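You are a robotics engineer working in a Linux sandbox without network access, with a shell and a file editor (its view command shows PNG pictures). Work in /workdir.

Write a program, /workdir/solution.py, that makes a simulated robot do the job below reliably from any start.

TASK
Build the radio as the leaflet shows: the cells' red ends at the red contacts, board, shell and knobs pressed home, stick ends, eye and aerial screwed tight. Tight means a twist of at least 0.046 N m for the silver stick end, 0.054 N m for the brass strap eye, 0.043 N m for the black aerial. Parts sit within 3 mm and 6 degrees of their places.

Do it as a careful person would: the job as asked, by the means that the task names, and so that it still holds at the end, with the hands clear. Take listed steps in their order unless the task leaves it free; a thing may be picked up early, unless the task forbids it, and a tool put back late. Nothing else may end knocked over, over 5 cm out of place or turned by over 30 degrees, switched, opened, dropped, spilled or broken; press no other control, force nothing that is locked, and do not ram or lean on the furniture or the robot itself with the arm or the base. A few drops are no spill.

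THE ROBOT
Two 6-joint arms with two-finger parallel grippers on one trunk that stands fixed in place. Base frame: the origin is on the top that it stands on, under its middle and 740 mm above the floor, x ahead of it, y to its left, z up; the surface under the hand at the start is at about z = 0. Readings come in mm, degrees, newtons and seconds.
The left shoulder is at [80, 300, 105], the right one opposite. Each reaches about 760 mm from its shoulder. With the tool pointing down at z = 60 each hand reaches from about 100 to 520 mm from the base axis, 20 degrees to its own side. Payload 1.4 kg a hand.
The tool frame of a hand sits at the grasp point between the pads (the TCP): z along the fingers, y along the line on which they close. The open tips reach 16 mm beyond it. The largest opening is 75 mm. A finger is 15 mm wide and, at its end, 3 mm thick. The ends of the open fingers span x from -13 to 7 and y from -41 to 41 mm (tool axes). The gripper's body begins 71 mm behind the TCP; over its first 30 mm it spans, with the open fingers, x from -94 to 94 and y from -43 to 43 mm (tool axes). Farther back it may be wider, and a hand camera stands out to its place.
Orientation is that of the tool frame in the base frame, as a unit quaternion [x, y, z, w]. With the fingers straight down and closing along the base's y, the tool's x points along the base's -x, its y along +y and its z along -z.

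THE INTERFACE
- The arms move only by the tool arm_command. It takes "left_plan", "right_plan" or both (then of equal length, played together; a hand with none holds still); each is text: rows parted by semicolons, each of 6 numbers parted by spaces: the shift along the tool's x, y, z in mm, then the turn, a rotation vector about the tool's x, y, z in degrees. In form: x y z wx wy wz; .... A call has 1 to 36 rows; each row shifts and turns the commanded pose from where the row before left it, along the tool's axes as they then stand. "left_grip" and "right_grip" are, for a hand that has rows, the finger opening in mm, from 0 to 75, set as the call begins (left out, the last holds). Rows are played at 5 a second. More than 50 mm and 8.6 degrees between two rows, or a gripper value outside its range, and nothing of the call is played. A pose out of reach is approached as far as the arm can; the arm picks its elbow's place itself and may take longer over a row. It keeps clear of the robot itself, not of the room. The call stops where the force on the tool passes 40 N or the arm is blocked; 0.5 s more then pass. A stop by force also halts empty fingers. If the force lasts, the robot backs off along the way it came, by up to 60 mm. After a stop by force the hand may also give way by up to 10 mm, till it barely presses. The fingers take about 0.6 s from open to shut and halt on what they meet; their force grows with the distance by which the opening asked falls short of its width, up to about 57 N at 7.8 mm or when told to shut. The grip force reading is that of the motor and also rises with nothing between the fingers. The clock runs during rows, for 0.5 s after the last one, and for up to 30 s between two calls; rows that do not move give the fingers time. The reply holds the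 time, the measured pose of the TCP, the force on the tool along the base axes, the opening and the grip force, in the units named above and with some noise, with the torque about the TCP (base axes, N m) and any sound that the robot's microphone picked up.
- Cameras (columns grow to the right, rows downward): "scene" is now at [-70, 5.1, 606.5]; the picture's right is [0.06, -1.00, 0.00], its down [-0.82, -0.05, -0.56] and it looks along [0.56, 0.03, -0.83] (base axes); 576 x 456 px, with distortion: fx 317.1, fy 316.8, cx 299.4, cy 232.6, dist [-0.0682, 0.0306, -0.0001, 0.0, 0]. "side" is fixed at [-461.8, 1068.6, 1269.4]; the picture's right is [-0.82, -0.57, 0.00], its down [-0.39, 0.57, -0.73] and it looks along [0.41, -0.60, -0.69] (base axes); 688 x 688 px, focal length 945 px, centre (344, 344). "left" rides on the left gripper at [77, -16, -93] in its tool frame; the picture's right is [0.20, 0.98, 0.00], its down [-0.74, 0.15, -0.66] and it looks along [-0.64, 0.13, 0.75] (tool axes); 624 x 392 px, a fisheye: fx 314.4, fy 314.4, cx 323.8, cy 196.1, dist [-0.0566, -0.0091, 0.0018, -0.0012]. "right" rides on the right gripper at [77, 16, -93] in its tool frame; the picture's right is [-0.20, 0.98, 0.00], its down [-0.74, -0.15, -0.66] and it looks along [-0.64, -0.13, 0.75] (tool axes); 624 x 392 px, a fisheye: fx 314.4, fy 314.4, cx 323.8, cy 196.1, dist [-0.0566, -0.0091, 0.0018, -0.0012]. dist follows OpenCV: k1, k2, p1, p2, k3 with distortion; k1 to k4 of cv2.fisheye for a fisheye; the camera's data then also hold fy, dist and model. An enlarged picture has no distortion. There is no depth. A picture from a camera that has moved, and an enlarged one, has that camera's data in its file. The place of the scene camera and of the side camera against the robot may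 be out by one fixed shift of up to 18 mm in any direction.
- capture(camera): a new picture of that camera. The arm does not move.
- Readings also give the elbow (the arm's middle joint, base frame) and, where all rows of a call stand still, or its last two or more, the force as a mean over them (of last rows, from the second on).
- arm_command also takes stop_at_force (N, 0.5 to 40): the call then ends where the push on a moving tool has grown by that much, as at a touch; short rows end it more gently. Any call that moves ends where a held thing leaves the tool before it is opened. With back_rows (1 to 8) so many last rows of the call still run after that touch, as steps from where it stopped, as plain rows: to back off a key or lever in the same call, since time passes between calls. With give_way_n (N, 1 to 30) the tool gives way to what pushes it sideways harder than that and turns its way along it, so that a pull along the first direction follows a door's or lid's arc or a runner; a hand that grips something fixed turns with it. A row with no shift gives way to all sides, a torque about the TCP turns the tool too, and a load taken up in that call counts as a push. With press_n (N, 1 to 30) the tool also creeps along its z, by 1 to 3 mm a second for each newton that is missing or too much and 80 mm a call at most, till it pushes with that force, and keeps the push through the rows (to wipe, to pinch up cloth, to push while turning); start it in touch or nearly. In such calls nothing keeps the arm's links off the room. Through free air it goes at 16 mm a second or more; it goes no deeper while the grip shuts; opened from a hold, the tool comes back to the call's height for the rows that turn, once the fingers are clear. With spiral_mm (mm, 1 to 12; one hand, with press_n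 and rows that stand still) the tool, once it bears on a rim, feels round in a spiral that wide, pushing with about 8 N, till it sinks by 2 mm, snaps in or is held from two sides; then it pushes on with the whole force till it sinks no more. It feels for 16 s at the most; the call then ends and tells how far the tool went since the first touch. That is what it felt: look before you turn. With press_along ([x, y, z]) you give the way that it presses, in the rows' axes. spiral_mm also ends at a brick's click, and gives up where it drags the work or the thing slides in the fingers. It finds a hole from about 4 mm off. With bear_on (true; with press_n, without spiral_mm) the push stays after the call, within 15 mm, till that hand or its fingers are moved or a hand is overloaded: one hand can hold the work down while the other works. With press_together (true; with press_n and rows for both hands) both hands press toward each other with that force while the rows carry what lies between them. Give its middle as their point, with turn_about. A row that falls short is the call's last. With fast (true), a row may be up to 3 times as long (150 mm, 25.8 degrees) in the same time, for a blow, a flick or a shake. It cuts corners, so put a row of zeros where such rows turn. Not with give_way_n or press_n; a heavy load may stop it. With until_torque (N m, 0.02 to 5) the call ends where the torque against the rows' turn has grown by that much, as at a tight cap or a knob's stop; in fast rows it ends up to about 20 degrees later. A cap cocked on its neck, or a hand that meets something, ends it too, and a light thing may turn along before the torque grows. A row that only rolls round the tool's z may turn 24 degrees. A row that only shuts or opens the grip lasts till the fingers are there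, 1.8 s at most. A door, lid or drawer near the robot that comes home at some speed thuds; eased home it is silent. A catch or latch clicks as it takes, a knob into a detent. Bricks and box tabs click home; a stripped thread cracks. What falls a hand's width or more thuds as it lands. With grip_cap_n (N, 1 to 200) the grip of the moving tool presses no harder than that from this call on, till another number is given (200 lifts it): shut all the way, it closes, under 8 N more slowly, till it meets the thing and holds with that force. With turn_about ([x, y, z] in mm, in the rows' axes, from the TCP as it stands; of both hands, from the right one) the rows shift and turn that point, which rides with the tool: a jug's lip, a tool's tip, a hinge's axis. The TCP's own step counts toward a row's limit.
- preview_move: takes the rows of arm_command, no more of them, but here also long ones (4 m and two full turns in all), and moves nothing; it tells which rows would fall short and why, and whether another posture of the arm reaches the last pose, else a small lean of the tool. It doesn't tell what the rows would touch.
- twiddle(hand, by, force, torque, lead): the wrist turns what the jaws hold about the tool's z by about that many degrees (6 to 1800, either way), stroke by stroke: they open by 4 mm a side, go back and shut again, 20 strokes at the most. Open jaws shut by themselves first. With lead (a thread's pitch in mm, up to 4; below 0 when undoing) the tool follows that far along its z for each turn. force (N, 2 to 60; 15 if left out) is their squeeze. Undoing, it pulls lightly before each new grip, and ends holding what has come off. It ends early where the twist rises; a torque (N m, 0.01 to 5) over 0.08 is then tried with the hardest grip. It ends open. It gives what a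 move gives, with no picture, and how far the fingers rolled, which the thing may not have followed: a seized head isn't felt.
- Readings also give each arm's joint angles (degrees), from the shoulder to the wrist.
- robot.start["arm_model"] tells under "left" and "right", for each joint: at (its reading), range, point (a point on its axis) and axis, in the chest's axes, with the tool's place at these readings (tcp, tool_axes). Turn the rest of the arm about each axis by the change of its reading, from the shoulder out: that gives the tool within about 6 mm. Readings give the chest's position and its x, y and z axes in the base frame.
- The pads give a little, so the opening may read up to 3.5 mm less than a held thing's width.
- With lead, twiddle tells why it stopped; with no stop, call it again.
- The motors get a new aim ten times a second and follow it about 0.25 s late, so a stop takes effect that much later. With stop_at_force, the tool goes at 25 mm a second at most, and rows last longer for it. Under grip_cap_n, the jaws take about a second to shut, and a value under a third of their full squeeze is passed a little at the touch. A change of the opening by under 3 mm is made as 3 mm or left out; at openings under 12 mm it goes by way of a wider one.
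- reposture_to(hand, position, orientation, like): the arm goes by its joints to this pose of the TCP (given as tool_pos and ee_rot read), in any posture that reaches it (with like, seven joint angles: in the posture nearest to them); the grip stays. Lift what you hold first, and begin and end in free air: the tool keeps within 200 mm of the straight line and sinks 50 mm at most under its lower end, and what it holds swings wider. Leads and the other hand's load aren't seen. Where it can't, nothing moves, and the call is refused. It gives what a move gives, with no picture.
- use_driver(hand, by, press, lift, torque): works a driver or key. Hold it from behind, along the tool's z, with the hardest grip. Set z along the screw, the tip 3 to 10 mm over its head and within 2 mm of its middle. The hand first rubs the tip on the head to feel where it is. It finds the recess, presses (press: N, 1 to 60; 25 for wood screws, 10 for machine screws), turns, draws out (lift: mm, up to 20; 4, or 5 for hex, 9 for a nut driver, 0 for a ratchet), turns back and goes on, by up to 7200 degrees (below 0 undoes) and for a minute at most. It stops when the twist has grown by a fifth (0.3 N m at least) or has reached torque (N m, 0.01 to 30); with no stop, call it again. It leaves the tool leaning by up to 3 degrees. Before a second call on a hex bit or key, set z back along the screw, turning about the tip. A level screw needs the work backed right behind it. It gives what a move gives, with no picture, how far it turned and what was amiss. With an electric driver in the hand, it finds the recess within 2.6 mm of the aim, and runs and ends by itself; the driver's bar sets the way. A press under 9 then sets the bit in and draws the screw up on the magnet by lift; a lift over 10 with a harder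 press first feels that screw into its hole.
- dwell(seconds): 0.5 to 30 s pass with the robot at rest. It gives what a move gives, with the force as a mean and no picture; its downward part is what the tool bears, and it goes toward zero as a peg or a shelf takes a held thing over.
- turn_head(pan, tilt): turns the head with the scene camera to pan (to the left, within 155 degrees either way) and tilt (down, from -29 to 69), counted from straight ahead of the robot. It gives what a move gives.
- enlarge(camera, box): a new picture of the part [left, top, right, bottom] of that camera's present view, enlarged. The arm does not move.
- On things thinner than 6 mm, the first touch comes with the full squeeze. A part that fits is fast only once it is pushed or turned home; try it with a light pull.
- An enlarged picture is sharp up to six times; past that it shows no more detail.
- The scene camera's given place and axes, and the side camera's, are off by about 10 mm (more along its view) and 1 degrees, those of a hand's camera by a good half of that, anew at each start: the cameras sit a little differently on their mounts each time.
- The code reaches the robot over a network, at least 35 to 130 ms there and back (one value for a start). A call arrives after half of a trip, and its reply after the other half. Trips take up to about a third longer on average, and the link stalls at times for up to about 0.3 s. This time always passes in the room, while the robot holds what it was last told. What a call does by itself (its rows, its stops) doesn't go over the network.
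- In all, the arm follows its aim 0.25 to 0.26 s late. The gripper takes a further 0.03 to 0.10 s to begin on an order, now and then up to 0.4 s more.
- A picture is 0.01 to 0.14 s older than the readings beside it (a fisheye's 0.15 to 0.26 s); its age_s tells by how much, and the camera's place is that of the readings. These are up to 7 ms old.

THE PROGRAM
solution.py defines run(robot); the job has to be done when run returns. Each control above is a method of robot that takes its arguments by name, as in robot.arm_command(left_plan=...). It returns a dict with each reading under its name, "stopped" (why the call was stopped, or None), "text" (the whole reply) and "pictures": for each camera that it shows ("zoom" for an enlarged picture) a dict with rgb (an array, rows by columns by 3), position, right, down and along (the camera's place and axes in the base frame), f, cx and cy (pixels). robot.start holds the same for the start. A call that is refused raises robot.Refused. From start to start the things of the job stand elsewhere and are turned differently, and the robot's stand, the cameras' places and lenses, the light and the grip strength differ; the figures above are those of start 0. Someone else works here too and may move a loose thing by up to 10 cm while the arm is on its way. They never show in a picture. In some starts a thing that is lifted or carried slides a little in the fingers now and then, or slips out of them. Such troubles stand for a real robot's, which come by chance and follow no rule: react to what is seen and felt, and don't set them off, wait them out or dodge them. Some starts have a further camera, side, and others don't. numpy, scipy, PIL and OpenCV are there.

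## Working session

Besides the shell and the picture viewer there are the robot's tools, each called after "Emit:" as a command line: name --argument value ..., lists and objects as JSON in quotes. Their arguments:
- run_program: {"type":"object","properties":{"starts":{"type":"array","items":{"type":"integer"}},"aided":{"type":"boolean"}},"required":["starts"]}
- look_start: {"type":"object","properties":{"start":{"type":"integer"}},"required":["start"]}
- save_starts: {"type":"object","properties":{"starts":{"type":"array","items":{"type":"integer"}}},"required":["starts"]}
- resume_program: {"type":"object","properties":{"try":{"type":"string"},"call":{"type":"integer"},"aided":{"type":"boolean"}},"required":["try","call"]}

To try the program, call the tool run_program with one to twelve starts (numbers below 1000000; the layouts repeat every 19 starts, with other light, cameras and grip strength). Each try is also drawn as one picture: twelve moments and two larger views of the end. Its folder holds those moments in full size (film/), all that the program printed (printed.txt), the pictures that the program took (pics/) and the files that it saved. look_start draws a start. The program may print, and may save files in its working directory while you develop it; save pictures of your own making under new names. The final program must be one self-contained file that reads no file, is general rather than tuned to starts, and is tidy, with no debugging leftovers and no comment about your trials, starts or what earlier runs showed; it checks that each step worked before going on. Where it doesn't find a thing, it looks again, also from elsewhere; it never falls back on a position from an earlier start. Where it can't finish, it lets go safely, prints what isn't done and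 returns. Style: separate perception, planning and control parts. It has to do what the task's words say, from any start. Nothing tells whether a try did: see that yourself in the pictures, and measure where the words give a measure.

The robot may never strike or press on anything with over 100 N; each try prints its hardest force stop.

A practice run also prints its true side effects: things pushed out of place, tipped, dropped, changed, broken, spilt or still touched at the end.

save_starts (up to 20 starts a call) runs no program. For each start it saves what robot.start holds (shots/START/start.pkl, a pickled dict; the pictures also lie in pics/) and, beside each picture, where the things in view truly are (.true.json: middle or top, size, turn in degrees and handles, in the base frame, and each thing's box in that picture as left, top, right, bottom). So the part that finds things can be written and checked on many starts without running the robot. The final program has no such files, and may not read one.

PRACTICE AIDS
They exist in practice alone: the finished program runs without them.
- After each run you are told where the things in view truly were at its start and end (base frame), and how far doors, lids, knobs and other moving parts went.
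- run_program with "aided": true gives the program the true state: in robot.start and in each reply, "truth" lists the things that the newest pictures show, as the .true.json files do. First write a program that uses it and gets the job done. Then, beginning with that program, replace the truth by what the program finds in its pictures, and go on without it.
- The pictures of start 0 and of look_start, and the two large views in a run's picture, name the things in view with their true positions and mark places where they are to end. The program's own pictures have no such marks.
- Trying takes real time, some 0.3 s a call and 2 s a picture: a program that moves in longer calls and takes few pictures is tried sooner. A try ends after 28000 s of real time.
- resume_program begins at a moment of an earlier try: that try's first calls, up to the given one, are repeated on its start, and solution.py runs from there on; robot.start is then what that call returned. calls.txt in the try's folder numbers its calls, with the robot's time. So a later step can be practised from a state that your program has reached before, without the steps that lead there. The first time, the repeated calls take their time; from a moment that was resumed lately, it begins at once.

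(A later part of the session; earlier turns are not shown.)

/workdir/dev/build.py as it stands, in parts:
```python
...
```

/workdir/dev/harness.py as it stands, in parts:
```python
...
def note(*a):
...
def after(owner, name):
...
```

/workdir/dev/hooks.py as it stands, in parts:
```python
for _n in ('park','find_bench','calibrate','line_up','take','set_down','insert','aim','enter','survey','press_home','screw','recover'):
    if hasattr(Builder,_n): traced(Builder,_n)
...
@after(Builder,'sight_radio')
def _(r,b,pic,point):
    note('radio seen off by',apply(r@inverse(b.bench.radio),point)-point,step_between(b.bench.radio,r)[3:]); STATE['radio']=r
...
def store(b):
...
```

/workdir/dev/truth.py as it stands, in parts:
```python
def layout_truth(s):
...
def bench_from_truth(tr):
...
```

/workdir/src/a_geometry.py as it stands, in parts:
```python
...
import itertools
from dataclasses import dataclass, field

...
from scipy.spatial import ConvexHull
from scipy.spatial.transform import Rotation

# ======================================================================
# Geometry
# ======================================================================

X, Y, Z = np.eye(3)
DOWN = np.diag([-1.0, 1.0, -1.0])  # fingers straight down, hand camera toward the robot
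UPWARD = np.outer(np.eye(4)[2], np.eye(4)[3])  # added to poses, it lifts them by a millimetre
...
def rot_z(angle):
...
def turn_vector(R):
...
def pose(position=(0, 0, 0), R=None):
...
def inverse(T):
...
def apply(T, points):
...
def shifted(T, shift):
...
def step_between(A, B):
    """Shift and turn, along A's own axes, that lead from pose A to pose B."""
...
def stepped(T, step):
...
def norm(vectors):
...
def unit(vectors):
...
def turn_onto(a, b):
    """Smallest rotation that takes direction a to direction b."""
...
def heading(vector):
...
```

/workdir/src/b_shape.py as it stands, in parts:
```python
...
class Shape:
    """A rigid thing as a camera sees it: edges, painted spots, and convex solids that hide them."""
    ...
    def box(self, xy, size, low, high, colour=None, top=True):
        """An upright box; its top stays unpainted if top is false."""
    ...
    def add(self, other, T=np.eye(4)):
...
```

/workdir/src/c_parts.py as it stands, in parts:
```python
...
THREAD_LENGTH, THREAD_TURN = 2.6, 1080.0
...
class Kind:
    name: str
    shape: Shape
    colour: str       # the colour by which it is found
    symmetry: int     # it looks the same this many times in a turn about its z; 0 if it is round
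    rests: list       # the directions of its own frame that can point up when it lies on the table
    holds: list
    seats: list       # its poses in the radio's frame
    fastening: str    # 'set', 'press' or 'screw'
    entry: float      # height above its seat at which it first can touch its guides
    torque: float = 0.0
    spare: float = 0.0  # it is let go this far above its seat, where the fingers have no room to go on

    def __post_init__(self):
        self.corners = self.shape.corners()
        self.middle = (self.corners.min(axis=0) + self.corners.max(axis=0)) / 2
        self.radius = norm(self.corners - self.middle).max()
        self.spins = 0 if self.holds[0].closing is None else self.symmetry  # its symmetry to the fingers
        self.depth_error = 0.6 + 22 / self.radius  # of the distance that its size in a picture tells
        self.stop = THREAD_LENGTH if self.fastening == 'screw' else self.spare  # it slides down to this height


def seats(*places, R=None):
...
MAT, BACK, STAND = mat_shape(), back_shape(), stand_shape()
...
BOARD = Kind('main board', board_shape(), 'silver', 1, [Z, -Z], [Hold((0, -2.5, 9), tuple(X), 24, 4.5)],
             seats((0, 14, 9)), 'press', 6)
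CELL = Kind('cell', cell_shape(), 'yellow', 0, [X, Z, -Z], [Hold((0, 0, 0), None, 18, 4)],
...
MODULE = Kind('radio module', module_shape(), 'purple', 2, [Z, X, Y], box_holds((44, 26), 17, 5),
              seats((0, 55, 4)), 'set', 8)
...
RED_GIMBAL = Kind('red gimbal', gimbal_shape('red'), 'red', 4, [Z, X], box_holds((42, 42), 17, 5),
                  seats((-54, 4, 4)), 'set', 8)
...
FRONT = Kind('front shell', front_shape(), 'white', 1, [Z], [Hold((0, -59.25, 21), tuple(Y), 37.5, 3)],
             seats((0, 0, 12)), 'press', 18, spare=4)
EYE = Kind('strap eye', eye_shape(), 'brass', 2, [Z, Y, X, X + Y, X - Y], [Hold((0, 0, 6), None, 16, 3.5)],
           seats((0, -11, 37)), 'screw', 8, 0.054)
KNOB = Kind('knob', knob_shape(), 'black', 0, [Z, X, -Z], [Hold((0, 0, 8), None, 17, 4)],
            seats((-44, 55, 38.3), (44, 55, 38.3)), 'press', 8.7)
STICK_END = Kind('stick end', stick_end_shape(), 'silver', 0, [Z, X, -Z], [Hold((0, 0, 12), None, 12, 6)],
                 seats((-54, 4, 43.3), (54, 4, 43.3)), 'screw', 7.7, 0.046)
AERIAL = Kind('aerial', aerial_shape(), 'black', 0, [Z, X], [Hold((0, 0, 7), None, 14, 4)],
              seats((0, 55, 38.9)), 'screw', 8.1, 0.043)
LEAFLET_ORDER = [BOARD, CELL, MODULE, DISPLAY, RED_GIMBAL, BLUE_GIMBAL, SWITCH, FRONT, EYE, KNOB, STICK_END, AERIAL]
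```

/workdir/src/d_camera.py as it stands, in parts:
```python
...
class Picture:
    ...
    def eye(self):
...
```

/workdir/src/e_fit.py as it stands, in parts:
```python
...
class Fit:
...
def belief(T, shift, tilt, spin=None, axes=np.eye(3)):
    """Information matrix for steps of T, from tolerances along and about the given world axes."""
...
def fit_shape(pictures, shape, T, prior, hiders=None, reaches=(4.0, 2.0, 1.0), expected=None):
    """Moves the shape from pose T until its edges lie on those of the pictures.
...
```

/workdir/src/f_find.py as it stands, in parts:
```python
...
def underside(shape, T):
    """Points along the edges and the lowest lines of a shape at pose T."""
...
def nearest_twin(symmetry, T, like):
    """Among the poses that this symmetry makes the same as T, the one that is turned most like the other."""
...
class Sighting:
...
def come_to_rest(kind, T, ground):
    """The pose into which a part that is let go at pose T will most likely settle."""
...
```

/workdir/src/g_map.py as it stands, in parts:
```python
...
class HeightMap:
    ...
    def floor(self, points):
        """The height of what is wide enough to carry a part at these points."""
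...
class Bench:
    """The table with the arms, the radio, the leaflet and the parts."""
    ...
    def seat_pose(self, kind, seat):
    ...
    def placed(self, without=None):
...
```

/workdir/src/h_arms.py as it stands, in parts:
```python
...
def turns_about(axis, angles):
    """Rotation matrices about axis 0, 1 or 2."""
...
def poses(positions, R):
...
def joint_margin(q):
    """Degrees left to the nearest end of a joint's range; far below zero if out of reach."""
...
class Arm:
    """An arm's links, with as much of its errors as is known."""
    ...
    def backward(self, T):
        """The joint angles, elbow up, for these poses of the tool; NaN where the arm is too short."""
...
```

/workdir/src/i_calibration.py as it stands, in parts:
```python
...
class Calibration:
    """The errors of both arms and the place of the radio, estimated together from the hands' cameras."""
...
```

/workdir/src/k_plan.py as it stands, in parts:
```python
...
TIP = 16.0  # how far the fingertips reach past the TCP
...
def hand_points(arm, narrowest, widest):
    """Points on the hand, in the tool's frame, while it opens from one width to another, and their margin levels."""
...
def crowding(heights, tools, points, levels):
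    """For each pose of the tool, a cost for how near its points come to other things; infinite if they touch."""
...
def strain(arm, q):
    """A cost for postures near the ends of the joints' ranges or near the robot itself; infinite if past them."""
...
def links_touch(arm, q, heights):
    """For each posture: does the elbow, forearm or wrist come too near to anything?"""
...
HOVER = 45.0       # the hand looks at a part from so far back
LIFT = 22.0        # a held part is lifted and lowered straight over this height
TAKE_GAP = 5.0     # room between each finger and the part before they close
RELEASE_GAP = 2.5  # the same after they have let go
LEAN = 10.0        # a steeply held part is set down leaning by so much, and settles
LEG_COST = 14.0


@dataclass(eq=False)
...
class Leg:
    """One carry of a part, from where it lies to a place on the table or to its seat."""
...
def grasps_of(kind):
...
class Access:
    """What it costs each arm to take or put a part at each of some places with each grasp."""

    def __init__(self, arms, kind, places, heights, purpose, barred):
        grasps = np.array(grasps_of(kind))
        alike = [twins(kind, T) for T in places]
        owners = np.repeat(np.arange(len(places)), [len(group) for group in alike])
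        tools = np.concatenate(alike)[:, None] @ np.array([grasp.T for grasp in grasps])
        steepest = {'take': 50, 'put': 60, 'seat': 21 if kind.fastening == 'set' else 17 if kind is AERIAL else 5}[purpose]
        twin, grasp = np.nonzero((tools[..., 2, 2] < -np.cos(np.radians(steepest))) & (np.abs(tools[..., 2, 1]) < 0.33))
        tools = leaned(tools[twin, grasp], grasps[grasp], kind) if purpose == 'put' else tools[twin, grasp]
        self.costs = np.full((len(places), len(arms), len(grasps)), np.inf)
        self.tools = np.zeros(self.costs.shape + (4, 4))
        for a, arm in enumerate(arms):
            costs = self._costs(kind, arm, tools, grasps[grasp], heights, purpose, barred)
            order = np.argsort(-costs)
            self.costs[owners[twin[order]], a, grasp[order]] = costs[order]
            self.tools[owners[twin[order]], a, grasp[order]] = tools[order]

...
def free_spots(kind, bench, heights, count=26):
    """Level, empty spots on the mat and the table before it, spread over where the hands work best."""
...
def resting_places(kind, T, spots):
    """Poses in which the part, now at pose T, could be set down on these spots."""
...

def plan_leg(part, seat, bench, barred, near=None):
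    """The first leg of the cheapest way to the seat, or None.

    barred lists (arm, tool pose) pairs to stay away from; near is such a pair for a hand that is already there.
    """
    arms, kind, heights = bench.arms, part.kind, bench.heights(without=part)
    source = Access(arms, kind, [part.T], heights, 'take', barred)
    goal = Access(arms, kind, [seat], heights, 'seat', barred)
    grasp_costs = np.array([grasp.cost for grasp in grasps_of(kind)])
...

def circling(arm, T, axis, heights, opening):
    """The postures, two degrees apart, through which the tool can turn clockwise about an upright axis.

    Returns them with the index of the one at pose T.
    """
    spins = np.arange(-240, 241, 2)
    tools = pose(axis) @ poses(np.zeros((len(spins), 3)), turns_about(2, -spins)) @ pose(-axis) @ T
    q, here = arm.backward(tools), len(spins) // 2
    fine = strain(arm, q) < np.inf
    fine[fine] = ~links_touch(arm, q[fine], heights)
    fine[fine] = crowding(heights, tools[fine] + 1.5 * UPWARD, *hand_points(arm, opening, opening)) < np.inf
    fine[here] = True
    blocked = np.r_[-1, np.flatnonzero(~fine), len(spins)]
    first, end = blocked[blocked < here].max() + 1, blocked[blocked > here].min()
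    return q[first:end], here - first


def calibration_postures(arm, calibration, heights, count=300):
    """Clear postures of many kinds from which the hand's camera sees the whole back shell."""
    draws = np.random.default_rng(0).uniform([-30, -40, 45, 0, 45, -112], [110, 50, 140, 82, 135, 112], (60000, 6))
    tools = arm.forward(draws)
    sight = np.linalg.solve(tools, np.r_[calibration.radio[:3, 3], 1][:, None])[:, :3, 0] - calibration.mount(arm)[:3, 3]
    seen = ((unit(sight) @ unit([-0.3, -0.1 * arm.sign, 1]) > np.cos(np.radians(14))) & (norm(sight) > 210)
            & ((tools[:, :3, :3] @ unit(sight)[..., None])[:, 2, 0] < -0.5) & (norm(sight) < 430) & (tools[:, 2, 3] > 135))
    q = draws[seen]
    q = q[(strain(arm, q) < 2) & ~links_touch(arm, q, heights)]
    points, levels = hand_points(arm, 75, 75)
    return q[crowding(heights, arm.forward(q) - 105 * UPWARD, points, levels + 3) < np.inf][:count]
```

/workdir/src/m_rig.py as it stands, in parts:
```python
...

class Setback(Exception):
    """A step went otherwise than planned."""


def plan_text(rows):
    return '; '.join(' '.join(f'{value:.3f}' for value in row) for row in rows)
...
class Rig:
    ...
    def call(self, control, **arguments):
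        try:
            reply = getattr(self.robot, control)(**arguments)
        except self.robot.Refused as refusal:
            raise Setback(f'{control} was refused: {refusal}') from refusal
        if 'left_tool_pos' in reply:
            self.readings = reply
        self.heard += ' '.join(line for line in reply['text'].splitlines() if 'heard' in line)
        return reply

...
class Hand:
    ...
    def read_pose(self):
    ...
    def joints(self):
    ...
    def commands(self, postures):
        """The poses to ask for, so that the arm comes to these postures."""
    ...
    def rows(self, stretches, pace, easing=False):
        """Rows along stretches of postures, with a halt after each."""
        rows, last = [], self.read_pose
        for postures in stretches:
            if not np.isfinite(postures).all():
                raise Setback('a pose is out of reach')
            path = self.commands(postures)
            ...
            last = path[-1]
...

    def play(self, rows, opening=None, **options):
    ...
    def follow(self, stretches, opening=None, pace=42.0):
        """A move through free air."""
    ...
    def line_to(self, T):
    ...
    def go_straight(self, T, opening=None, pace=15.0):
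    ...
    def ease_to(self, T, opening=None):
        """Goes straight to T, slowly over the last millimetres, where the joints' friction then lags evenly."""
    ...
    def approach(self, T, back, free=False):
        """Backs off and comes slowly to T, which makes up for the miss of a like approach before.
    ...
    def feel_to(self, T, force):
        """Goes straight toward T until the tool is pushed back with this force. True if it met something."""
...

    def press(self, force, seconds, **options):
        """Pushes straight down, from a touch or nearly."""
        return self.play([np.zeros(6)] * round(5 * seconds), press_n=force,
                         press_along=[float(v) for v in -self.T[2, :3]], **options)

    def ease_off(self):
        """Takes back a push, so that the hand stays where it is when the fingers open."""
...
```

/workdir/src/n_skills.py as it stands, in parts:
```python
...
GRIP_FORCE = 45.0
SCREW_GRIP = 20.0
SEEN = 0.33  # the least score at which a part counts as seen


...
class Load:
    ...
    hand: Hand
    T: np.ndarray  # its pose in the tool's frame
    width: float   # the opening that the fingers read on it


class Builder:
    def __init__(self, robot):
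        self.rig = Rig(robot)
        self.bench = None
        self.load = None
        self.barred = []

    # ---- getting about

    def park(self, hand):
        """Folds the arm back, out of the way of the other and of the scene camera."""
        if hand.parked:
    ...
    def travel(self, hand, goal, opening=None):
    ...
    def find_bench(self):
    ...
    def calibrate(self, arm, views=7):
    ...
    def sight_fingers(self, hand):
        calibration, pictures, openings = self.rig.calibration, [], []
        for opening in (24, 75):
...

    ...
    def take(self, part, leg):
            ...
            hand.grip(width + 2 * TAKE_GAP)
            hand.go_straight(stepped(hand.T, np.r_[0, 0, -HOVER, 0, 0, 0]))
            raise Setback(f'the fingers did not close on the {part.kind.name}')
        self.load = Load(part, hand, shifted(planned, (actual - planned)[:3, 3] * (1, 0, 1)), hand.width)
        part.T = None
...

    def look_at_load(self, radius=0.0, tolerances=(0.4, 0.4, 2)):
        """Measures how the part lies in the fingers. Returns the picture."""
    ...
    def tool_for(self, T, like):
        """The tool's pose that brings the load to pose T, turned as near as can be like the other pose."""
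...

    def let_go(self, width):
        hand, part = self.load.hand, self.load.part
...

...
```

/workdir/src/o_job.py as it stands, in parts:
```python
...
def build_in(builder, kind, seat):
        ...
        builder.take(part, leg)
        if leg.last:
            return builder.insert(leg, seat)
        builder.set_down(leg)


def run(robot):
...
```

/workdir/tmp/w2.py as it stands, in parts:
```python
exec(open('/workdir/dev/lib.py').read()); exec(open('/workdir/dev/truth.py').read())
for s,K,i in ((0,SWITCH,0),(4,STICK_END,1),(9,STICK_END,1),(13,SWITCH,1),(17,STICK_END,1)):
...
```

```bash
cd /workdir && python - <<'EOF'
import re
p='src/k_plan.py'; s=open(p).read()
s=s.replace('''    def __init__(self, arms, kind, places, heights, purpose, barred):
        grasps = np.array(grasps_of(kind))
''','''    def __init__(self, arms, kind, places, heights, purpose, barred=(), grasps=None):
        grasps = np.array(grasps or grasps_of(kind))
''')
old=s[s.index('def plan_leg('):s.index('# ======================================================================\n# Planning: paths')]
new='''def stopovers(kind, T, seating, bench, heights, barred):
    """Places on the table for a part that is now at pose T, the Access to them, and the cost of the way on from each.

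    seating holds what it costs to seat the part with each arm and grasp.
    """
    places = resting_places(kind, T, free_spots(kind, bench, heights))
    if not places:
        raise Setback(f'there is no free place for the {kind.name}')
    takes = Access(bench.arms, kind, places, heights, 'take', barred).costs + [grasp.cost for grasp in grasps_of(kind)]
    puts = Access(bench.arms, kind, places, heights, 'put', barred)
    onward = seating
    for _ in range(3):
        from_place = LEG_COST + (takes + onward).min(axis=(1, 2))
        onward = np.minimum(seating, (puts.costs + from_place[:, None, None]).min(axis=0))
    return places, puts, from_place


def plan_leg(part, seat, bench, barred, near=None):
    """The first leg of the cheapest way to the seat, or None.

    barred lists (arm, tool pose) pairs to stay away from; near is such a pair for a hand that is already there.
    """
    arms, kind, heights = bench.arms, part.kind, bench.heights(without=part)
    source = Access(arms, kind, [part.T], heights, 'take', barred)
    goal = Access(arms, kind, [seat], heights, 'seat', barred)
    first = source.costs[0] + [grasp.cost for grasp in grasps_of(kind)]
    if not part.sure:
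        first += 6 * (np.abs(source.tools[0, ..., :3, 2] @ part.T[:3, 2]) < 0.5)
    if near:
        turned = 3 - np.einsum('gij,ij->g', source.tools[0, arms.index(near[0]), :, :3, :3], near[1][:3, :3])
        first[arms.index(near[0])] -= 2.5 * (turned < 0.06) + 1

    def leg(a, g, put, last, cost):
        return Leg(arms[a], grasps_of(kind)[g], source.tools[0, a, g], put, last, cost) if cost < np.inf else None

    totals = first + goal.costs[0]
    a, g = np.unravel_index(totals.argmin(), totals.shape)
    best = leg(a, g, goal.tools[0, a, g], True, totals[a, g])
    if totals[a, g] < LEG_COST + 2 + first.min() + goal.costs.min() or first.min() == np.inf:
        return best
    _, puts, onward = stopovers(kind, part.T, goal.costs[0], bench, heights, barred)
    totals = first + puts.costs + onward[:, None, None]
    place, a, g = np.unravel_index(totals.argmin(), totals.shape)
    if best is None or totals[place, a, g] < best.cost:
        return leg(a, g, puts.tools[place, a, g], False, totals[place, a, g])
    return best


def plan_put(kind, T, arm, grasp, seat, bench, barred):
    """The tool's pose for setting down a part that is held at pose T, where it can best be taken again."""
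    heights = bench.heights()
    seating = Access(bench.arms, kind, [seat], heights, 'seat', barred).costs[0]
    places, _, onward = stopovers(kind, T, seating, bench, heights, barred)
    puts = Access([arm], kind, places, heights, 'put', barred, [grasp])
    totals = puts.costs[:, 0, 0] + np.minimum(onward, 20 * LEG_COST)
    if totals.min() == np.inf:
        raise Setback(f'the {kind.name} cannot be set down as it is held')
    return puts.tools[totals.argmin(), 0, 0]


'''
s=s.replace(old,new)
old=s[s.index('def circling('):s.index('def calibration_postures')]
new='''def circling(arm, T, axis, heights, opening):
    """The postures, two degrees apart, through which the tool can turn clockwise about an upright axis.

    Returns them with the index of the one at pose T.
    """
    spins = np.arange(-240, 241, 2)
    tools = pose(axis) @ poses(np.zeros((len(spins), 3)), turns_about(2, -spins)) @ pose(-axis) @ T
    q, here = arm.backward(tools), len(spins) // 2
    fine = strain(arm, q) < np.inf
    fine[fine] = ~links_touch(arm, q[fine], heights)
    fine[fine] = crowding(heights, tools[fine] + 1.5 * UPWARD, *hand_points(arm, opening, opening)) < np.inf
    fine[here] = True
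    blocked = np.r_[-1, np.flatnonzero(~fine), len(spins)]
    first, end = blocked[blocked < here].max() + 1, blocked[blocked > here].min()
    return q[first:end], here - first


def widest_stroke(arm, point, heights, opening):
    """The longest clockwise turn that the upright tool can make with its TCP at this point."""
    tools = [pose(point, rot_z(yaw) @ DOWN) for yaw in range(0, 360, 45)]
    strokes = [circling(arm, T, point, heights, opening)[0] for T in tools if strain(arm, arm.backward(T[None]))[0] < np.inf]
    return max(strokes, key=len, default=np.zeros((0, 6)))


'''
s=s.replace(old,new)
open(p,'w').write(s)

p='src/m_rig.py'; s=open(p).read()
s=s.replace('''class Setback(Exception):
    """A step went otherwise than planned."""


''','')
s=s.replace('''    def press(self, force, seconds, **options):
        """Pushes straight down, from a touch or nearly."""
        return self.play([np.zeros(6)] * round(5 * seconds), press_n=force,
                         press_along=[float(v) for v in -self.T[2, :3]], **options)
''','''    def pushing(self, force):
        """The options of a move that pushes straight down with this force."""
        return {'press_n': force, 'press_along': [float(v) for v in -self.T[2, :3]]}

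    def press(self, force, seconds, **options):
        """Pushes straight down, from a touch or nearly."""
        return self.play([np.zeros(6)] * round(5 * seconds), **self.pushing(force), **options)

    def twist(self, postures, torque, **options):
        """Turns through these postures until it takes this torque. Returns the angle, and whether the torque came."""
        before = self.T
        rows = [step_between(A, B) for A, B in itertools.pairwise(self.commands(postures[::4]))]
        stopped = self.play(rows, until_torque=torque, **options)['stopped']
        if stopped and 'torque' not in stopped:
            raise Setback(f'the turn was stopped: {stopped}')
        return (heading(before[:, 1]) - heading(self.T[:, 1]) + 60) % 360 - 60, bool(stopped)
''')
open(p,'w').write(s)

p='src/a_geometry.py'; s=open(p).read()
s=s.replace('''from scipy.spatial.transform import Rotation

''','''from scipy.spatial.transform import Rotation


class Setback(Exception):
    """A step went otherwise than planned."""


''')
open(p,'w').write(s)

p='src/n_skills.py'; s=open(p).read()
s=s.replace('''    T: np.ndarray  # its pose in the tool's frame
    width: float   # the opening that the fingers read on it
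''','''    T: np.ndarray  # its pose in the tool's frame
    width: float   # the opening that the fingers read on it
    planned: Grasp

    @property
    def grasp(self):
        """The grasp as it has turned out."""
        T = nearest_twin(self.part.kind.spins, self.T, inverse(self.planned.T))
        return replace(self.planned, T=inverse(T))

    @property
    def has_shifted(self):
        change = step_between(self.planned.T, self.grasp.T)
        return norm(change[:3]) > 3 or norm(change[3:]) > 5
''')
s=s.replace("(1, 0, 1)), hand.width)","(1, 0, 1)), hand.width, leg.grasp)")
old=s[s.index('    def let_go(self, width):'):]
new='''    def let_go(self):
        load, self.load = self.load, None
        load.part.T = load.hand.T @ load.T
        load.hand.grip(load.planned.width + 2 * RELEASE_GAP)

    def back_off(self, hand):
        """Draws the open hand back from a part, as far as the arm reaches."""
        postures = hand.line_to(stepped(hand.T, np.r_[0, 0, -HOVER, 0, 0, 0]))[0]
        hand.follow([postures[:max(2, np.argmin(np.r_[joint_margin(postures) > 1, False]))]], pace=15)

    # ---- putting it down

    def set_down(self, seat, put=None):
        """Sets the load on the table, with the tool at this pose if the load is still held as planned."""
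        load = self.load
        hand, part = load.hand, load.part
        if put is None or load.has_shifted:
            put = plan_put(part.kind, hand.T @ load.T, hand.arm, load.grasp, self.bench.seat_pose(part.kind, seat),
                           self.bench, self.barred)
        self.travel(hand, shifted(put, LIFT * Z))
        self.look_at_load()
        points = underside(part.kind.shape, put @ load.T)
        drop = (points[:, 2] - self.bench.heights().floor(points)).min()
        hand.ease_to(shifted(put, (4 - drop) * Z))
        hand.ease_to(shifted(put, -drop * Z))
        self.let_go()
        part.T = come_to_rest(part.kind, part.T, self.bench.heights(without=part))
        self.back_off(hand)

    # ---- building it in

    def sight_radio(self, picture, point, without=None):
        """The radio's pose as this picture shows it around a point."""
        bench, hiders = self.bench, list(picture.hiders)
        if self.load:
            hiders.append((self.load.part.kind.shape, picture.tool @ self.load.T, -0.3))
        if without:
            hiders.append((without.kind.shape, without.T, -0.3))
        shape = Shape(1.5).add(BACK)
        for part in bench.placed(without):
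            if part.seat is not None:
                shape.add(part.kind.shape, inverse(bench.radio) @ part.T)
        anchor = pose(apply(inverse(bench.radio), point))
        T = bench.radio @ anchor
        fit = fit_shape([picture], Shape(1.2).add(shape, inverse(anchor)), T, belief(T, (1.5, 1.5, 0.7), 0.25, 0.4),
                        [hiders], (3, 1.5, 0.8))
        return fit.T @ inverse(anchor) if fit.support > 0.4 and fit.length > 60 else bench.radio

    def sight_home(self, seat, like):
        """Looks at the load and the radio. Returns the tool's pose at which the load would be home."""
        kind = self.load.part.kind
        radio = self.sight_radio(self.look_at_load(55), self.bench.seat_pose(kind, seat)[:3, 3])
        return self.tool_for(radio @ kind.seats[seat], like)

    def aim(self, seat, home, nudge):
        """Brings the load, by sight, to just over its guides. Returns the tool's pose at which it would be home."""
        load = self.load
        hand, kind = load.hand, load.part.kind
        home = self.sight_home(seat, home)
        if load.has_shifted and Access([hand.arm], kind, [home @ load.T], self.bench.heights(), 'seat',
                                       grasps=[load.grasp]).costs.min() == np.inf:
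            raise Setback(f'the {kind.name} has shifted too far in the fingers')
        hand.ease_to(shifted(home, nudge + (kind.entry + 5) * Z))
        for _ in range(5):
            hand.approach(shifted(home, nudge + (kind.entry + 2.5) * Z), Z, free=True)
            home = self.sight_home(seat, home)
            miss = step_between(shifted(home, nudge) @ load.T, hand.T @ load.T)
            if norm(((home @ load.T)[:3, :3] @ miss[:3])[:2]) < 0.5 and norm(miss[3:]) < 0.9:
                break
        return home

    def enter(self, home):
        """Lowers the load into its guides as far as it slides by itself, feeling for them if it is caught."""
        hand, kind = self.load.hand, self.load.part.kind
        met = hand.feel_to(shifted(hand.T, (home[2, 3] - hand.T[2, 3] + kind.stop - 2) * Z), 6)
        if hand.T[2, 3] - home[2, 3] > (kind.entry + kind.stop) / 2:
            met = hand.press(9, 0.4, spiral_mm=6)
        if met:
            hand.ease_off()

    def insert(self, seat, put):
        """Carries the load to its seat and gets it into its guides."""
        load = self.load
        hand, kind = load.hand, load.part.kind
        home, nudge = self.tool_for(self.bench.seat_pose(kind, seat), put), np.zeros(3)
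        self.travel(hand, shifted(home, (kind.entry + LIFT) * Z))
        self.rig.heard = ''
        for _ in range(3):
            home = self.aim(seat, home, nudge)
            self.enter(home)
            home = self.sight_home(seat, home)
            wanted, actual = home @ load.T, hand.T @ load.T
            gap = (apply(actual, kind.middle) - apply(wanted, kind.middle))[2]
            raised = np.cross(Z, turn_vector(actual[:3, :3] @ wanted[:3, :3].T))  # toward its higher side
            if 'snap' in self.rig.heard or gap < (kind.entry + kind.stop) / 2 and norm(raised) < 4:
                return
            nudge -= 0.8 * unit(raised) * (norm(raised) > 2)
            hand.go_straight(shifted(hand.T, (kind.entry + 8 - gap + kind.radius * np.radians(norm(raised))) * Z))
        raise Setback(f'the {kind.name} does not go into its guides')

    def press_home(self, hand):
        """Pushes ever harder until a snap is heard."""
        for force in (10, 16, 23, 30, 30):
            if 'snap' not in self.rig.heard:
                hand.press(force, 1.2)
        hand.ease_off()

    def push_down(self, hand, part):
        """Presses a part home with the shut fingertips."""
        top = apply(part.T, part.kind.crown) + TIP * Z
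        R = turn_onto(hand.T[:3, 2], -Z) @ hand.T[:3, :3]
        self.travel(hand, pose(top + (part.kind.entry + 10) * Z, R), 0)
        hand.feel_to(pose(top - Z, R), 6)
        self.press_home(hand)

    def start_thread(self):
        """Gives the load its first turn on the thread, under a light push. Returns the angle."""
        hand, kind = self.load.hand, self.load.part.kind
        axis = (hand.T @ self.load.T)[:3, 3]
        postures, here = circling(hand.arm, hand.T, axis, self.bench.heights(), self.load.planned.width)
        if len(postures) - here < 50 and here > 4:
            hand.twist(postures[here::-1], 2 * TIGHT * kind.torque)
            here = 0
        angle, _ = hand.twist(postures[here:], TIGHT * kind.torque, **hand.pushing(4))
        hand.ease_off()
        return angle

    def tighten(self, hand, part, axis, angle):
        """Screws a part on, stroke by stroke, until its twist has twice in a row risen over what is asked."""
        kind, hold = part.kind, part.kind.holds[0]
        opening = hold.width + 2 * TAKE_GAP
        point = np.r_[axis[:2], part.T[2, 3] + hold.centre[2] - hold.depth / 2 + TIP]
        heights = self.bench.heights(without=part)
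        stroke = widest_stroke(hand.arm, point, heights, opening)
        if len(stroke) < 12:
            raise Setback(f'there is no room to turn the {kind.name}')
        grip, stops = SCREW_GRIP, 0
        while angle < 3 * THREAD_TURN:
            here = np.abs(stroke[:, 5] - hand.joints[5]).argmin()
            hand.play(hand.rows([stroke[here::-1]], 42), opening)
            hand.grip(0, grip_cap_n=grip)
            turned, tight = hand.twist(stroke, TIGHT * kind.torque)
            hand.grip(opening)
            angle += max(turned, 20)
            stops = stops + 1 if tight and (not stops or turned < 25) else int(tight)
            if stops == 2:
                return
            if angle > 1.3 * THREAD_TURN:
                grip = min(GRIP_FORCE, grip + 8)
        raise Setback(f'the {kind.name} does not get tight')

    def fasten(self, seat):
        """Makes the inserted load fast as its kind asks, lets go of it and checks it."""
        hand, part, kind = self.load.hand, self.load.part, self.load.part.kind
        if kind.fastening == 'press' and not kind.spare:
            self.press_home(hand)
        angle = self.start_thread() if kind.fastening == 'screw' else 0
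        self.let_go()
        axis = part.T[:3, 3]
        part.T, part.seat = self.bench.seat_pose(kind, seat), seat
        if kind.fastening == 'screw':
            self.tighten(hand, part, axis, angle)
        self.back_off(hand)
        if kind.fastening == 'press' and 'snap' not in self.rig.heard:
            self.push_down(hand, part)
            self.back_off(hand)
        self.check(hand, part)

    def check(self, hand, part):
        kind = part.kind
        picture = hand.picture(apply(part.T, kind.middle), max(kind.radius + 8, 50))
        hiders = self.bench.hiders(picture, apply(part.T, kind.middle), kind.radius, without=part)
        T = self.sight_radio(picture, part.T[:3, 3], part) @ inverse(self.bench.radio) @ part.T
        fit = fit_shape([picture], kind.shape, T, belief(T, (0.3, 0.3, 4), 1.5, 1), [hiders], (5, 2.5, 1))
        return step_between(T, fit.T), fit.support
'''
s=s.replace(old,new)
s=s.replace("SCREW_GRIP = 20.0\n","SCREW_GRIP = 20.0\nTIGHT = 1.5  # a thread is tightened to so many times the twist that is asked\n")
s=s.replace("""            hand.go_straight(stepped(hand.T, np.r_[0, 0, -HOVER, 0, 0, 0]))
            raise Setback(f'the fingers did not""","""            self.back_off(hand)
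            raise Setback(f'the fingers did not""")
open(p,'w').write(s)

p='src/a_geometry.py'; s=open(p).read()
s=s.replace("from dataclasses import dataclass, field","from dataclasses import dataclass, replace")
open(p,'w').write(s)

p='src/c_parts.py'; s=open(p).read()
s=s.replace('''where the fingers have no room to go on
''','''where the fingers have no room to go on
    crown: tuple = None  # where the fingertips can press it home
''')
s=s.replace("seats((0, 14, 9)), 'press', 6)","seats((0, 14, 9)), 'press', 6, crown=(0, -2.5, 14))")
s=s.replace("'press', 18, spare=4)","'press', 18, spare=4, crown=(0, 15, 25))")
s=s.replace("'press', 8.7)","'press', 8.7, crown=(0, 0, 16))")
open(p,'w').write(s)

p='src/o_job.py'; s=open(p).read()
s=s.replace('''        if leg.last:
            return builder.insert(leg, seat)
        builder.set_down(leg)
''','''        if leg.last:
            builder.insert(seat, leg.put)
            return builder.fasten(seat)
        builder.set_down(seat, leg.put)
''')
open(p,'w').write(s)
EOF
cat > tmp/w1.py <<'EOF'
from lib import *
for jx in (265,315):
  for jy in (40,90,140,190):
    b=Bench([Arm(s,np.array(Calibration.USUAL_ERRORS)) for s in ('left','right')],pose([jx,jy,8.],rot_z(-90)))
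    out=[]
    for p in b.parts:
        k=p.kind; seat=[q for q in b.parts if q.kind is k].index(p)
        if k.fastening=='screw':
            h=k.holds[0]; T=b.seat_pose(k,seat); pt=T[:3,3]+(h.centre[2]-h.depth/2+TIP)*Z; H=b.heights()
            out.append((k.name,[2*len(widest_stroke(a,pt,H,h.width+10)) for a in b.arms],np.round(Access(b.arms,k,[T],H,'seat').costs[0].min(1),1).tolist()))
        p.T=b.seat_pose(k,seat); p.seat=seat
    print(jx,jy,out)
EOF
export PYTHONPATH=$PYTHONPATH:/workdir/dev OMP_NUM_THREADS=1 OPENBLAS_NUM_THREADS=1; time python tmp/w1.py
```

```text
265 40 [('strap eye', [244, 242], [0.7, 2.2]), ('stick end', [246, 54], [2.7, inf]), ('stick end', [242, 242], [4.2, 3.2]), ('aerial', [242, 240], [3.2, 7.1])]
265 90 [('strap eye', [246, 92], [0.7, 5.8]), ('stick end', [246, 0], [2.7, inf]), ('stick end', [244, 240], [2.9, 5.4]), ('aerial', [242, 32], [2.7, 9.0])]
265 140 [('strap eye', [248, 20], [0.7, inf]), ('stick end', [248, 0], [2.7, inf]), ('stick end', [244, 66], [2.7, inf]), ('aerial', [244, 0], [2.7, 15.6])]
265 190 [('strap eye', [250, 0], [0.7, inf]), ('stick end', [250, 0], [2.7, inf]), ('stick end', [246, 0], [2.7, inf]), ('aerial', [246, 0], [2.7, inf])]
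315 40 [('strap eye', [242, 240], [0.9, 4.1]), ('stick end', [244, 20], [2.8, inf]), ('stick end', [240, 240], [6.2, 4.7]), ('aerial', [240, 44], [5.3, 9.0])]
315 90 [('strap eye', [244, 48], [0.7, inf]), ('stick end', [244, 0], [2.7, inf]), ('stick end', [242, 98], [3.8, 8.1]), ('aerial', [242, 0], [3.5, 11.9])]
315 140 [('strap eye', [246, 0], [0.7, inf]), ('stick end', [246, 0], [2.7, inf]), ('stick end', [244, 28], [2.9, inf]), ('aerial', [242, 0], [2.8, inf])]
315 190 [('strap eye', [246, 0], [0.7, inf]), ('stick end', [248, 0], [2.7, inf]), ('stick end', [244, 0], [2.7, inf]), ('aerial', [244, 0], [2.7, inf])]
real	0m6.555s
user	0m5.630s
sys	0m0.736s
```

```bash
cd /workdir && python - <<'EOF'
p='src/k_plan.py'; s=open(p).read()
old=s[s.index('def widest_stroke('):s.index('def calibration_postures')]
new='''def screwing_stroke(arm, kind, T, heights):
    """The postures of the longest clockwise turn that the upright tool can give a part at pose T."""
    hold = kind.holds[0]
    point = T[:3, 3] + (hold.centre[2] - hold.depth / 2 + TIP) * Z
    tools = np.array([pose(point, rot_z(yaw) @ DOWN) for yaw in range(0, 360, 60)])
    tools = tools[strain(arm, arm.backward(tools)) < np.inf]
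    strokes = [circling(arm, tool, point, heights, hold.width + 2 * TAKE_GAP)[0] for tool in tools]
    return max(strokes, key=len, default=np.zeros((0, 6)))


'''
s=s.replace(old,new)
s=s.replace('''            order = np.argsort(-costs)
''','''            if purpose == 'seat' and kind.fastening == 'screw':
                stroke = 2 * len(screwing_stroke(arm, kind, places[0], heights))
                costs += THREAD_TURN / stroke if stroke >= LEAST_STROKE else np.inf
            order = np.argsort(-costs)
''')
s=s.replace("LEG_COST = 14.0\n","LEG_COST = 14.0\nLEAST_STROKE = 50  # an arm that can turn a part by less at a time is not given a thread\n")
open(p,'w').write(s)
p='src/n_skills.py'; s=open(p).read()
old=s[s.index("        kind, hold = part.kind, part.kind.holds[0]"):s.index("        grip, stops = SCREW_GRIP, 0")]
new='''        kind, opening = part.kind, part.kind.holds[0].width + 2 * TAKE_GAP
        stroke = screwing_stroke(hand.arm, kind, pose(np.r_[axis[:2], part.T[2, 3]]), self.bench.heights(without=part))
        if len(stroke) < 10:
            raise Setback(f'there is no room to turn the {kind.name}')
'''
s=s.replace(old,new)
open(p,'w').write(s)
p='dev/hooks.py'; s=open(p).read()
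s=s.replace("'press_home','screw','recover'","'press_home','start_thread','tighten','push_down','fasten','recover'")
s=s.replace("def _(r,b,pic,point):","def _(r,b,pic,point,*a):")
s+='''
@after(Hand,'twist')
def _(r,*a,**k): note('twist',r)
'''
open(p,'w').write(s)
EOF
cat > dev/x4.py <<'EOF'
_aim=Builder.aim
def _a(b,seat,home,nudge):
    k=b.load.part.kind; first=STATE.get('aimed') is not b.load; STATE['aimed']=b.load
    off=np.array([1.5,1.3,0]) if first and (k is KNOB and seat==1 or k is STICK_END) else 0
    return _aim(b,seat,home,nudge+off)
Builder.aim=_a
_t=Builder.tighten
def _tt(b,hand,part,axis,angle):
    _t(b,hand,part,axis,angle)
    if abs(b.bench.radio[1,3]-140)>25: return
    kind=part.kind; opening=kind.holds[0].width+10
    stroke=screwing_stroke(hand.arm,kind,pose(np.r_[axis[:2],part.T[2,3]]),b.bench.heights(without=part))
    for grip in (8,14,20,30,45,200):
        here=np.abs(stroke[:,5]-hand.joints[5]).argmin(); hand.play(hand.rows([stroke[here::-1]],42),opening); hand.grip(0,grip_cap_n=grip)
        for tq in (.05,.08,.12,.18,.27,.4,.6,1.):
            here=np.abs(stroke[:,5]-hand.joints[5]).argmin(); turned,stop=hand.twist(stroke[here:here+21],tq); note('TEST',kind.name,grip,tq,round(turned,1),stop,b.rig.heard)
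            if not stop or 'crack' in b.rig.heard: break
        hand.grip(opening)
        if 'crack' in b.rig.heard: break
Builder.tighten=_tt
def dev_run(robot):
    b=Builder(robot)
    for hand in b.rig.hands.values(): b.park(hand)
    b.find_bench()
    for arm in b.rig.hands: b.calibrate(arm)
    b.survey()
    for kind,seat in [(EYE,0),(KNOB,0),(KNOB,1),(RED_GIMBAL,0),(STICK_END,0),(MODULE,0),(AERIAL,0)]:
        for attempt in range(2):
            if any(p.kind is kind and p.seat==seat for p in b.bench.parts): break
            store(b)
            try: build_in(b,kind,seat)
            except Setback as e:
                print(STATE['n'],kind.name,e)
                if b.load:
                    b.load.hand.go_straight(shifted(b.load.hand.T,20*Z)); b.set_down(seat)
                b.survey()
EOF
cat > dev/fake.py <<'EOF'
"""kinematic stand-in, to catch plain errors: python dev/fake.py LAYOUT"""
from lib import *
exec(open('/workdir/dev/truth.py').read())
import pickle,time
L=int(sys.argv[1]); start=pickle.load(open(f'/workdir/shots/{L}/start.pkl','rb'))
class Fake:
    class Refused(Exception): pass
    def __init__(s):
        s.start=start; s.r={k:v for k,v in start.items() if k!='pictures'}; s.n=0; s.t=0; s.turn=0
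    def reply(s,**k): s.n+=1; return {**s.r,'stopped':None,'text':'','pictures':{},**k}
    def arm_command(s,**k):
        stop=None; text=''
        for side in ('left','right'):
            if side+'_plan' not in k: continue
            T=pose(s.r[side+'_tool_pos'],Rotation.from_quat(s.r[side+'_ee_rot']).as_matrix()); rows=[np.array(r.split(),float) for r in k[side+'_plan'].split(';')]
            assert len(rows)<=36; s.t+=.2*len(rows)+.6
            for r in rows:
                assert norm(r[:3])<=50 and norm(r[3:])<=8.6,r
                T=stepped(T,r)
                if joint_margin(Arm(side).backward(T))<0: print('out of reach',side); text='out of reach'; break
                if 'until_torque' in k:
                    s.turn+=r[5]
                    if s.turn>1080: stop='torque'; break
            s.r[side+'_tool_pos']=T[:3,3]; s.r[side+'_ee_rot']=Rotation.from_matrix(T[:3,:3]).as_quat()
            if side+'_grip' in k: s.r[side+'_width']=max(k[side+'_grip'],WIDTH[0] if 'grip_cap_n' in k else 0)
        if k.get('press_n',0)>=16: text='heard: snap'
        return s.reply(stopped=stop,text=text)
    def enlarge(s,camera,box):
        assert box[2]-box[0]>4 and box[3]-box[1]>4,box
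        d=dict(start['pictures'][camera])
        if camera!='scene':
            h=[h for h in b.rig.hands.values() if h.arm.side==camera][0]; T=h.read_pose@b.rig.calibration.stated_mounts[h.arm]
            d.update(position=T[:3,3],right=T[:3,0],down=T[:3,1],along=T[:3,2])
        s.n+=1; return dict(text='',stopped=None,pictures={'zoom':d})
    def preview_move(s,**k): return dict(text='',stopped=None)
WIDTH=[0]
fit_resting=lambda p,k,T,*a: Sighting(T,.9); locate=lambda *a: Sighting(np.eye(4),0.); fit_held=lambda p,k,T,*a: Sighting(T,.9)
fit_shape=lambda p,s,T,*a,**k: Fit(T,.9,100,np.eye(6))
R=Fake(); b=Builder(R); b.bench=bench_from_truth(layout_truth(L)); b.bench.arms=list(b.rig.hands); b.rig.calibration.rough_radio=b.bench.radio
_take=Builder.take
def take(s,part,leg): WIDTH[0]=leg.grasp.width; R.turn=0; print('   leg',leg.arm.side,leg.grasp.slant,leg.last,round(leg.cost,1)); return _take(s,part,leg)
Builder.take=take
for kind in LEAFLET_ORDER:
    for seat in range(len(kind.seats)):
        t=time.time(); print(kind.name,R.n,round(R.t))
        try: build_in(b,kind,seat)
        except Setback as e:
            print('SETBACK',e); p=[p for p in b.bench.parts if p.kind is kind and p.seat is None][0]; p.T,p.seat=b.bench.seat_pose(kind,seat),seat; b.load=None
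print(R.n,R.t)
EOF
export PYTHONPATH=$PYTHONPATH:/workdir/dev OMP_NUM_THREADS=1 OPENBLAS_NUM_THREADS=1; time python dev/fake.py 2 2>&1 | tail -70
```

```text
main board 0 0
SETBACK the main board is not where it was
cell 3 8
SETBACK the cell is not where it was
cell 5 10
SETBACK the cell is not where it was
radio module 8 24
SETBACK the radio module is not where it was
display 11 38
SETBACK the display is not where it was
red gimbal 13 39
SETBACK the red gimbal is not where it was
blue gimbal 16 52
SETBACK the blue gimbal is not where it was
switch 19 64
SETBACK the switch is not where it was
switch 23 79
SETBACK the switch is not where it was
front shell 25 84
SETBACK the front shell is not where it was
strap eye 27 90
SETBACK the strap eye is not where it was
knob 29 95
SETBACK the knob is not where it was
knob 31 97
SETBACK the knob is not where it was
stick end 33 101
SETBACK no hand can get the stick end to its seat
stick end 36 110
SETBACK the stick end is not where it was
aerial 41 125
SETBACK the aerial is not where it was
43 129.20000000000005
real	0m21.811s
user	0m19.357s
sys	0m2.467s
```

```bash
cd /workdir && sed -i 's/^R=Fake()/judge=lambda p,k,f,*a: Sighting(f.T,.9); locate=lambda p,k,near,*a: Sighting(pose(near),0.)\nR=Fake()/' dev/fake.py && sed -i 's/^fit_resting=lambda p,k,T,\*a: Sighting(T,.9);/fit_resting=lambda p,k,T,*a: Sighting(T,.9); /' dev/fake.py && export PYTHONPATH=$PYTHONPATH:/workdir/dev OMP_NUM_THREADS=1 OPENBLAS_NUM_THREADS=1; head -5 dev/lib.py; sed -i '1,2s/^from lib import \*/exec(open("\/workdir\/dev\/lib.py").read())/' dev/fake.py; time python dev/fake.py 2 2>&1 | tail -70
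```

```text
import glob,sys,os
sys.path.insert(0,'/workdir/dev')
for _f in sorted(glob.glob('/workdir/src/*.py')): exec(compile(open(_f).read(),_f,'exec'))
from show import load,tile
np.set_printoptions(precision=2,suppress=True,linewidth=170)
main board 0 0
   leg right 0 False 14.6
   leg left 0 True -0.1
cell 37 59
   leg right 90 False 16.2
   leg left 90 True -1.0
cell 72 124
   leg left 90 True -1.4
radio module 90 144
   leg right 15 True 10.0
display 110 179
   leg right 15 True 8.4
red gimbal 128 203
   leg left 0 True 1.8
blue gimbal 148 238
   leg right 0 True 3.9
switch 167 271
   leg left 0 True 0.3
switch 189 317
   leg left 15 True 7.1
front shell 207 342
   leg left 0 True -2.3
strap eye 231 378
   leg left 45 False 25.8
   leg left 0 True 1.9
knob 289 516
   leg left 0 True 0.1
knob 310 545
   leg left 0 True -0.4
stick end 331 573
   leg right 90 False 45.1
   leg left 52 False 28.8
   leg left 0 True 3.8
stick end 405 740
   leg right 52 False 33.4
   leg left 0 True 4.5
aerial 467 900
   leg left 0 True 7.4
511 1017.9999999999966
real	0m29.076s
user	0m25.035s
sys	0m4.035s
```

```bash
cd /workdir && python dev/build.py dev aid x4
```

```text
2319 lines
```

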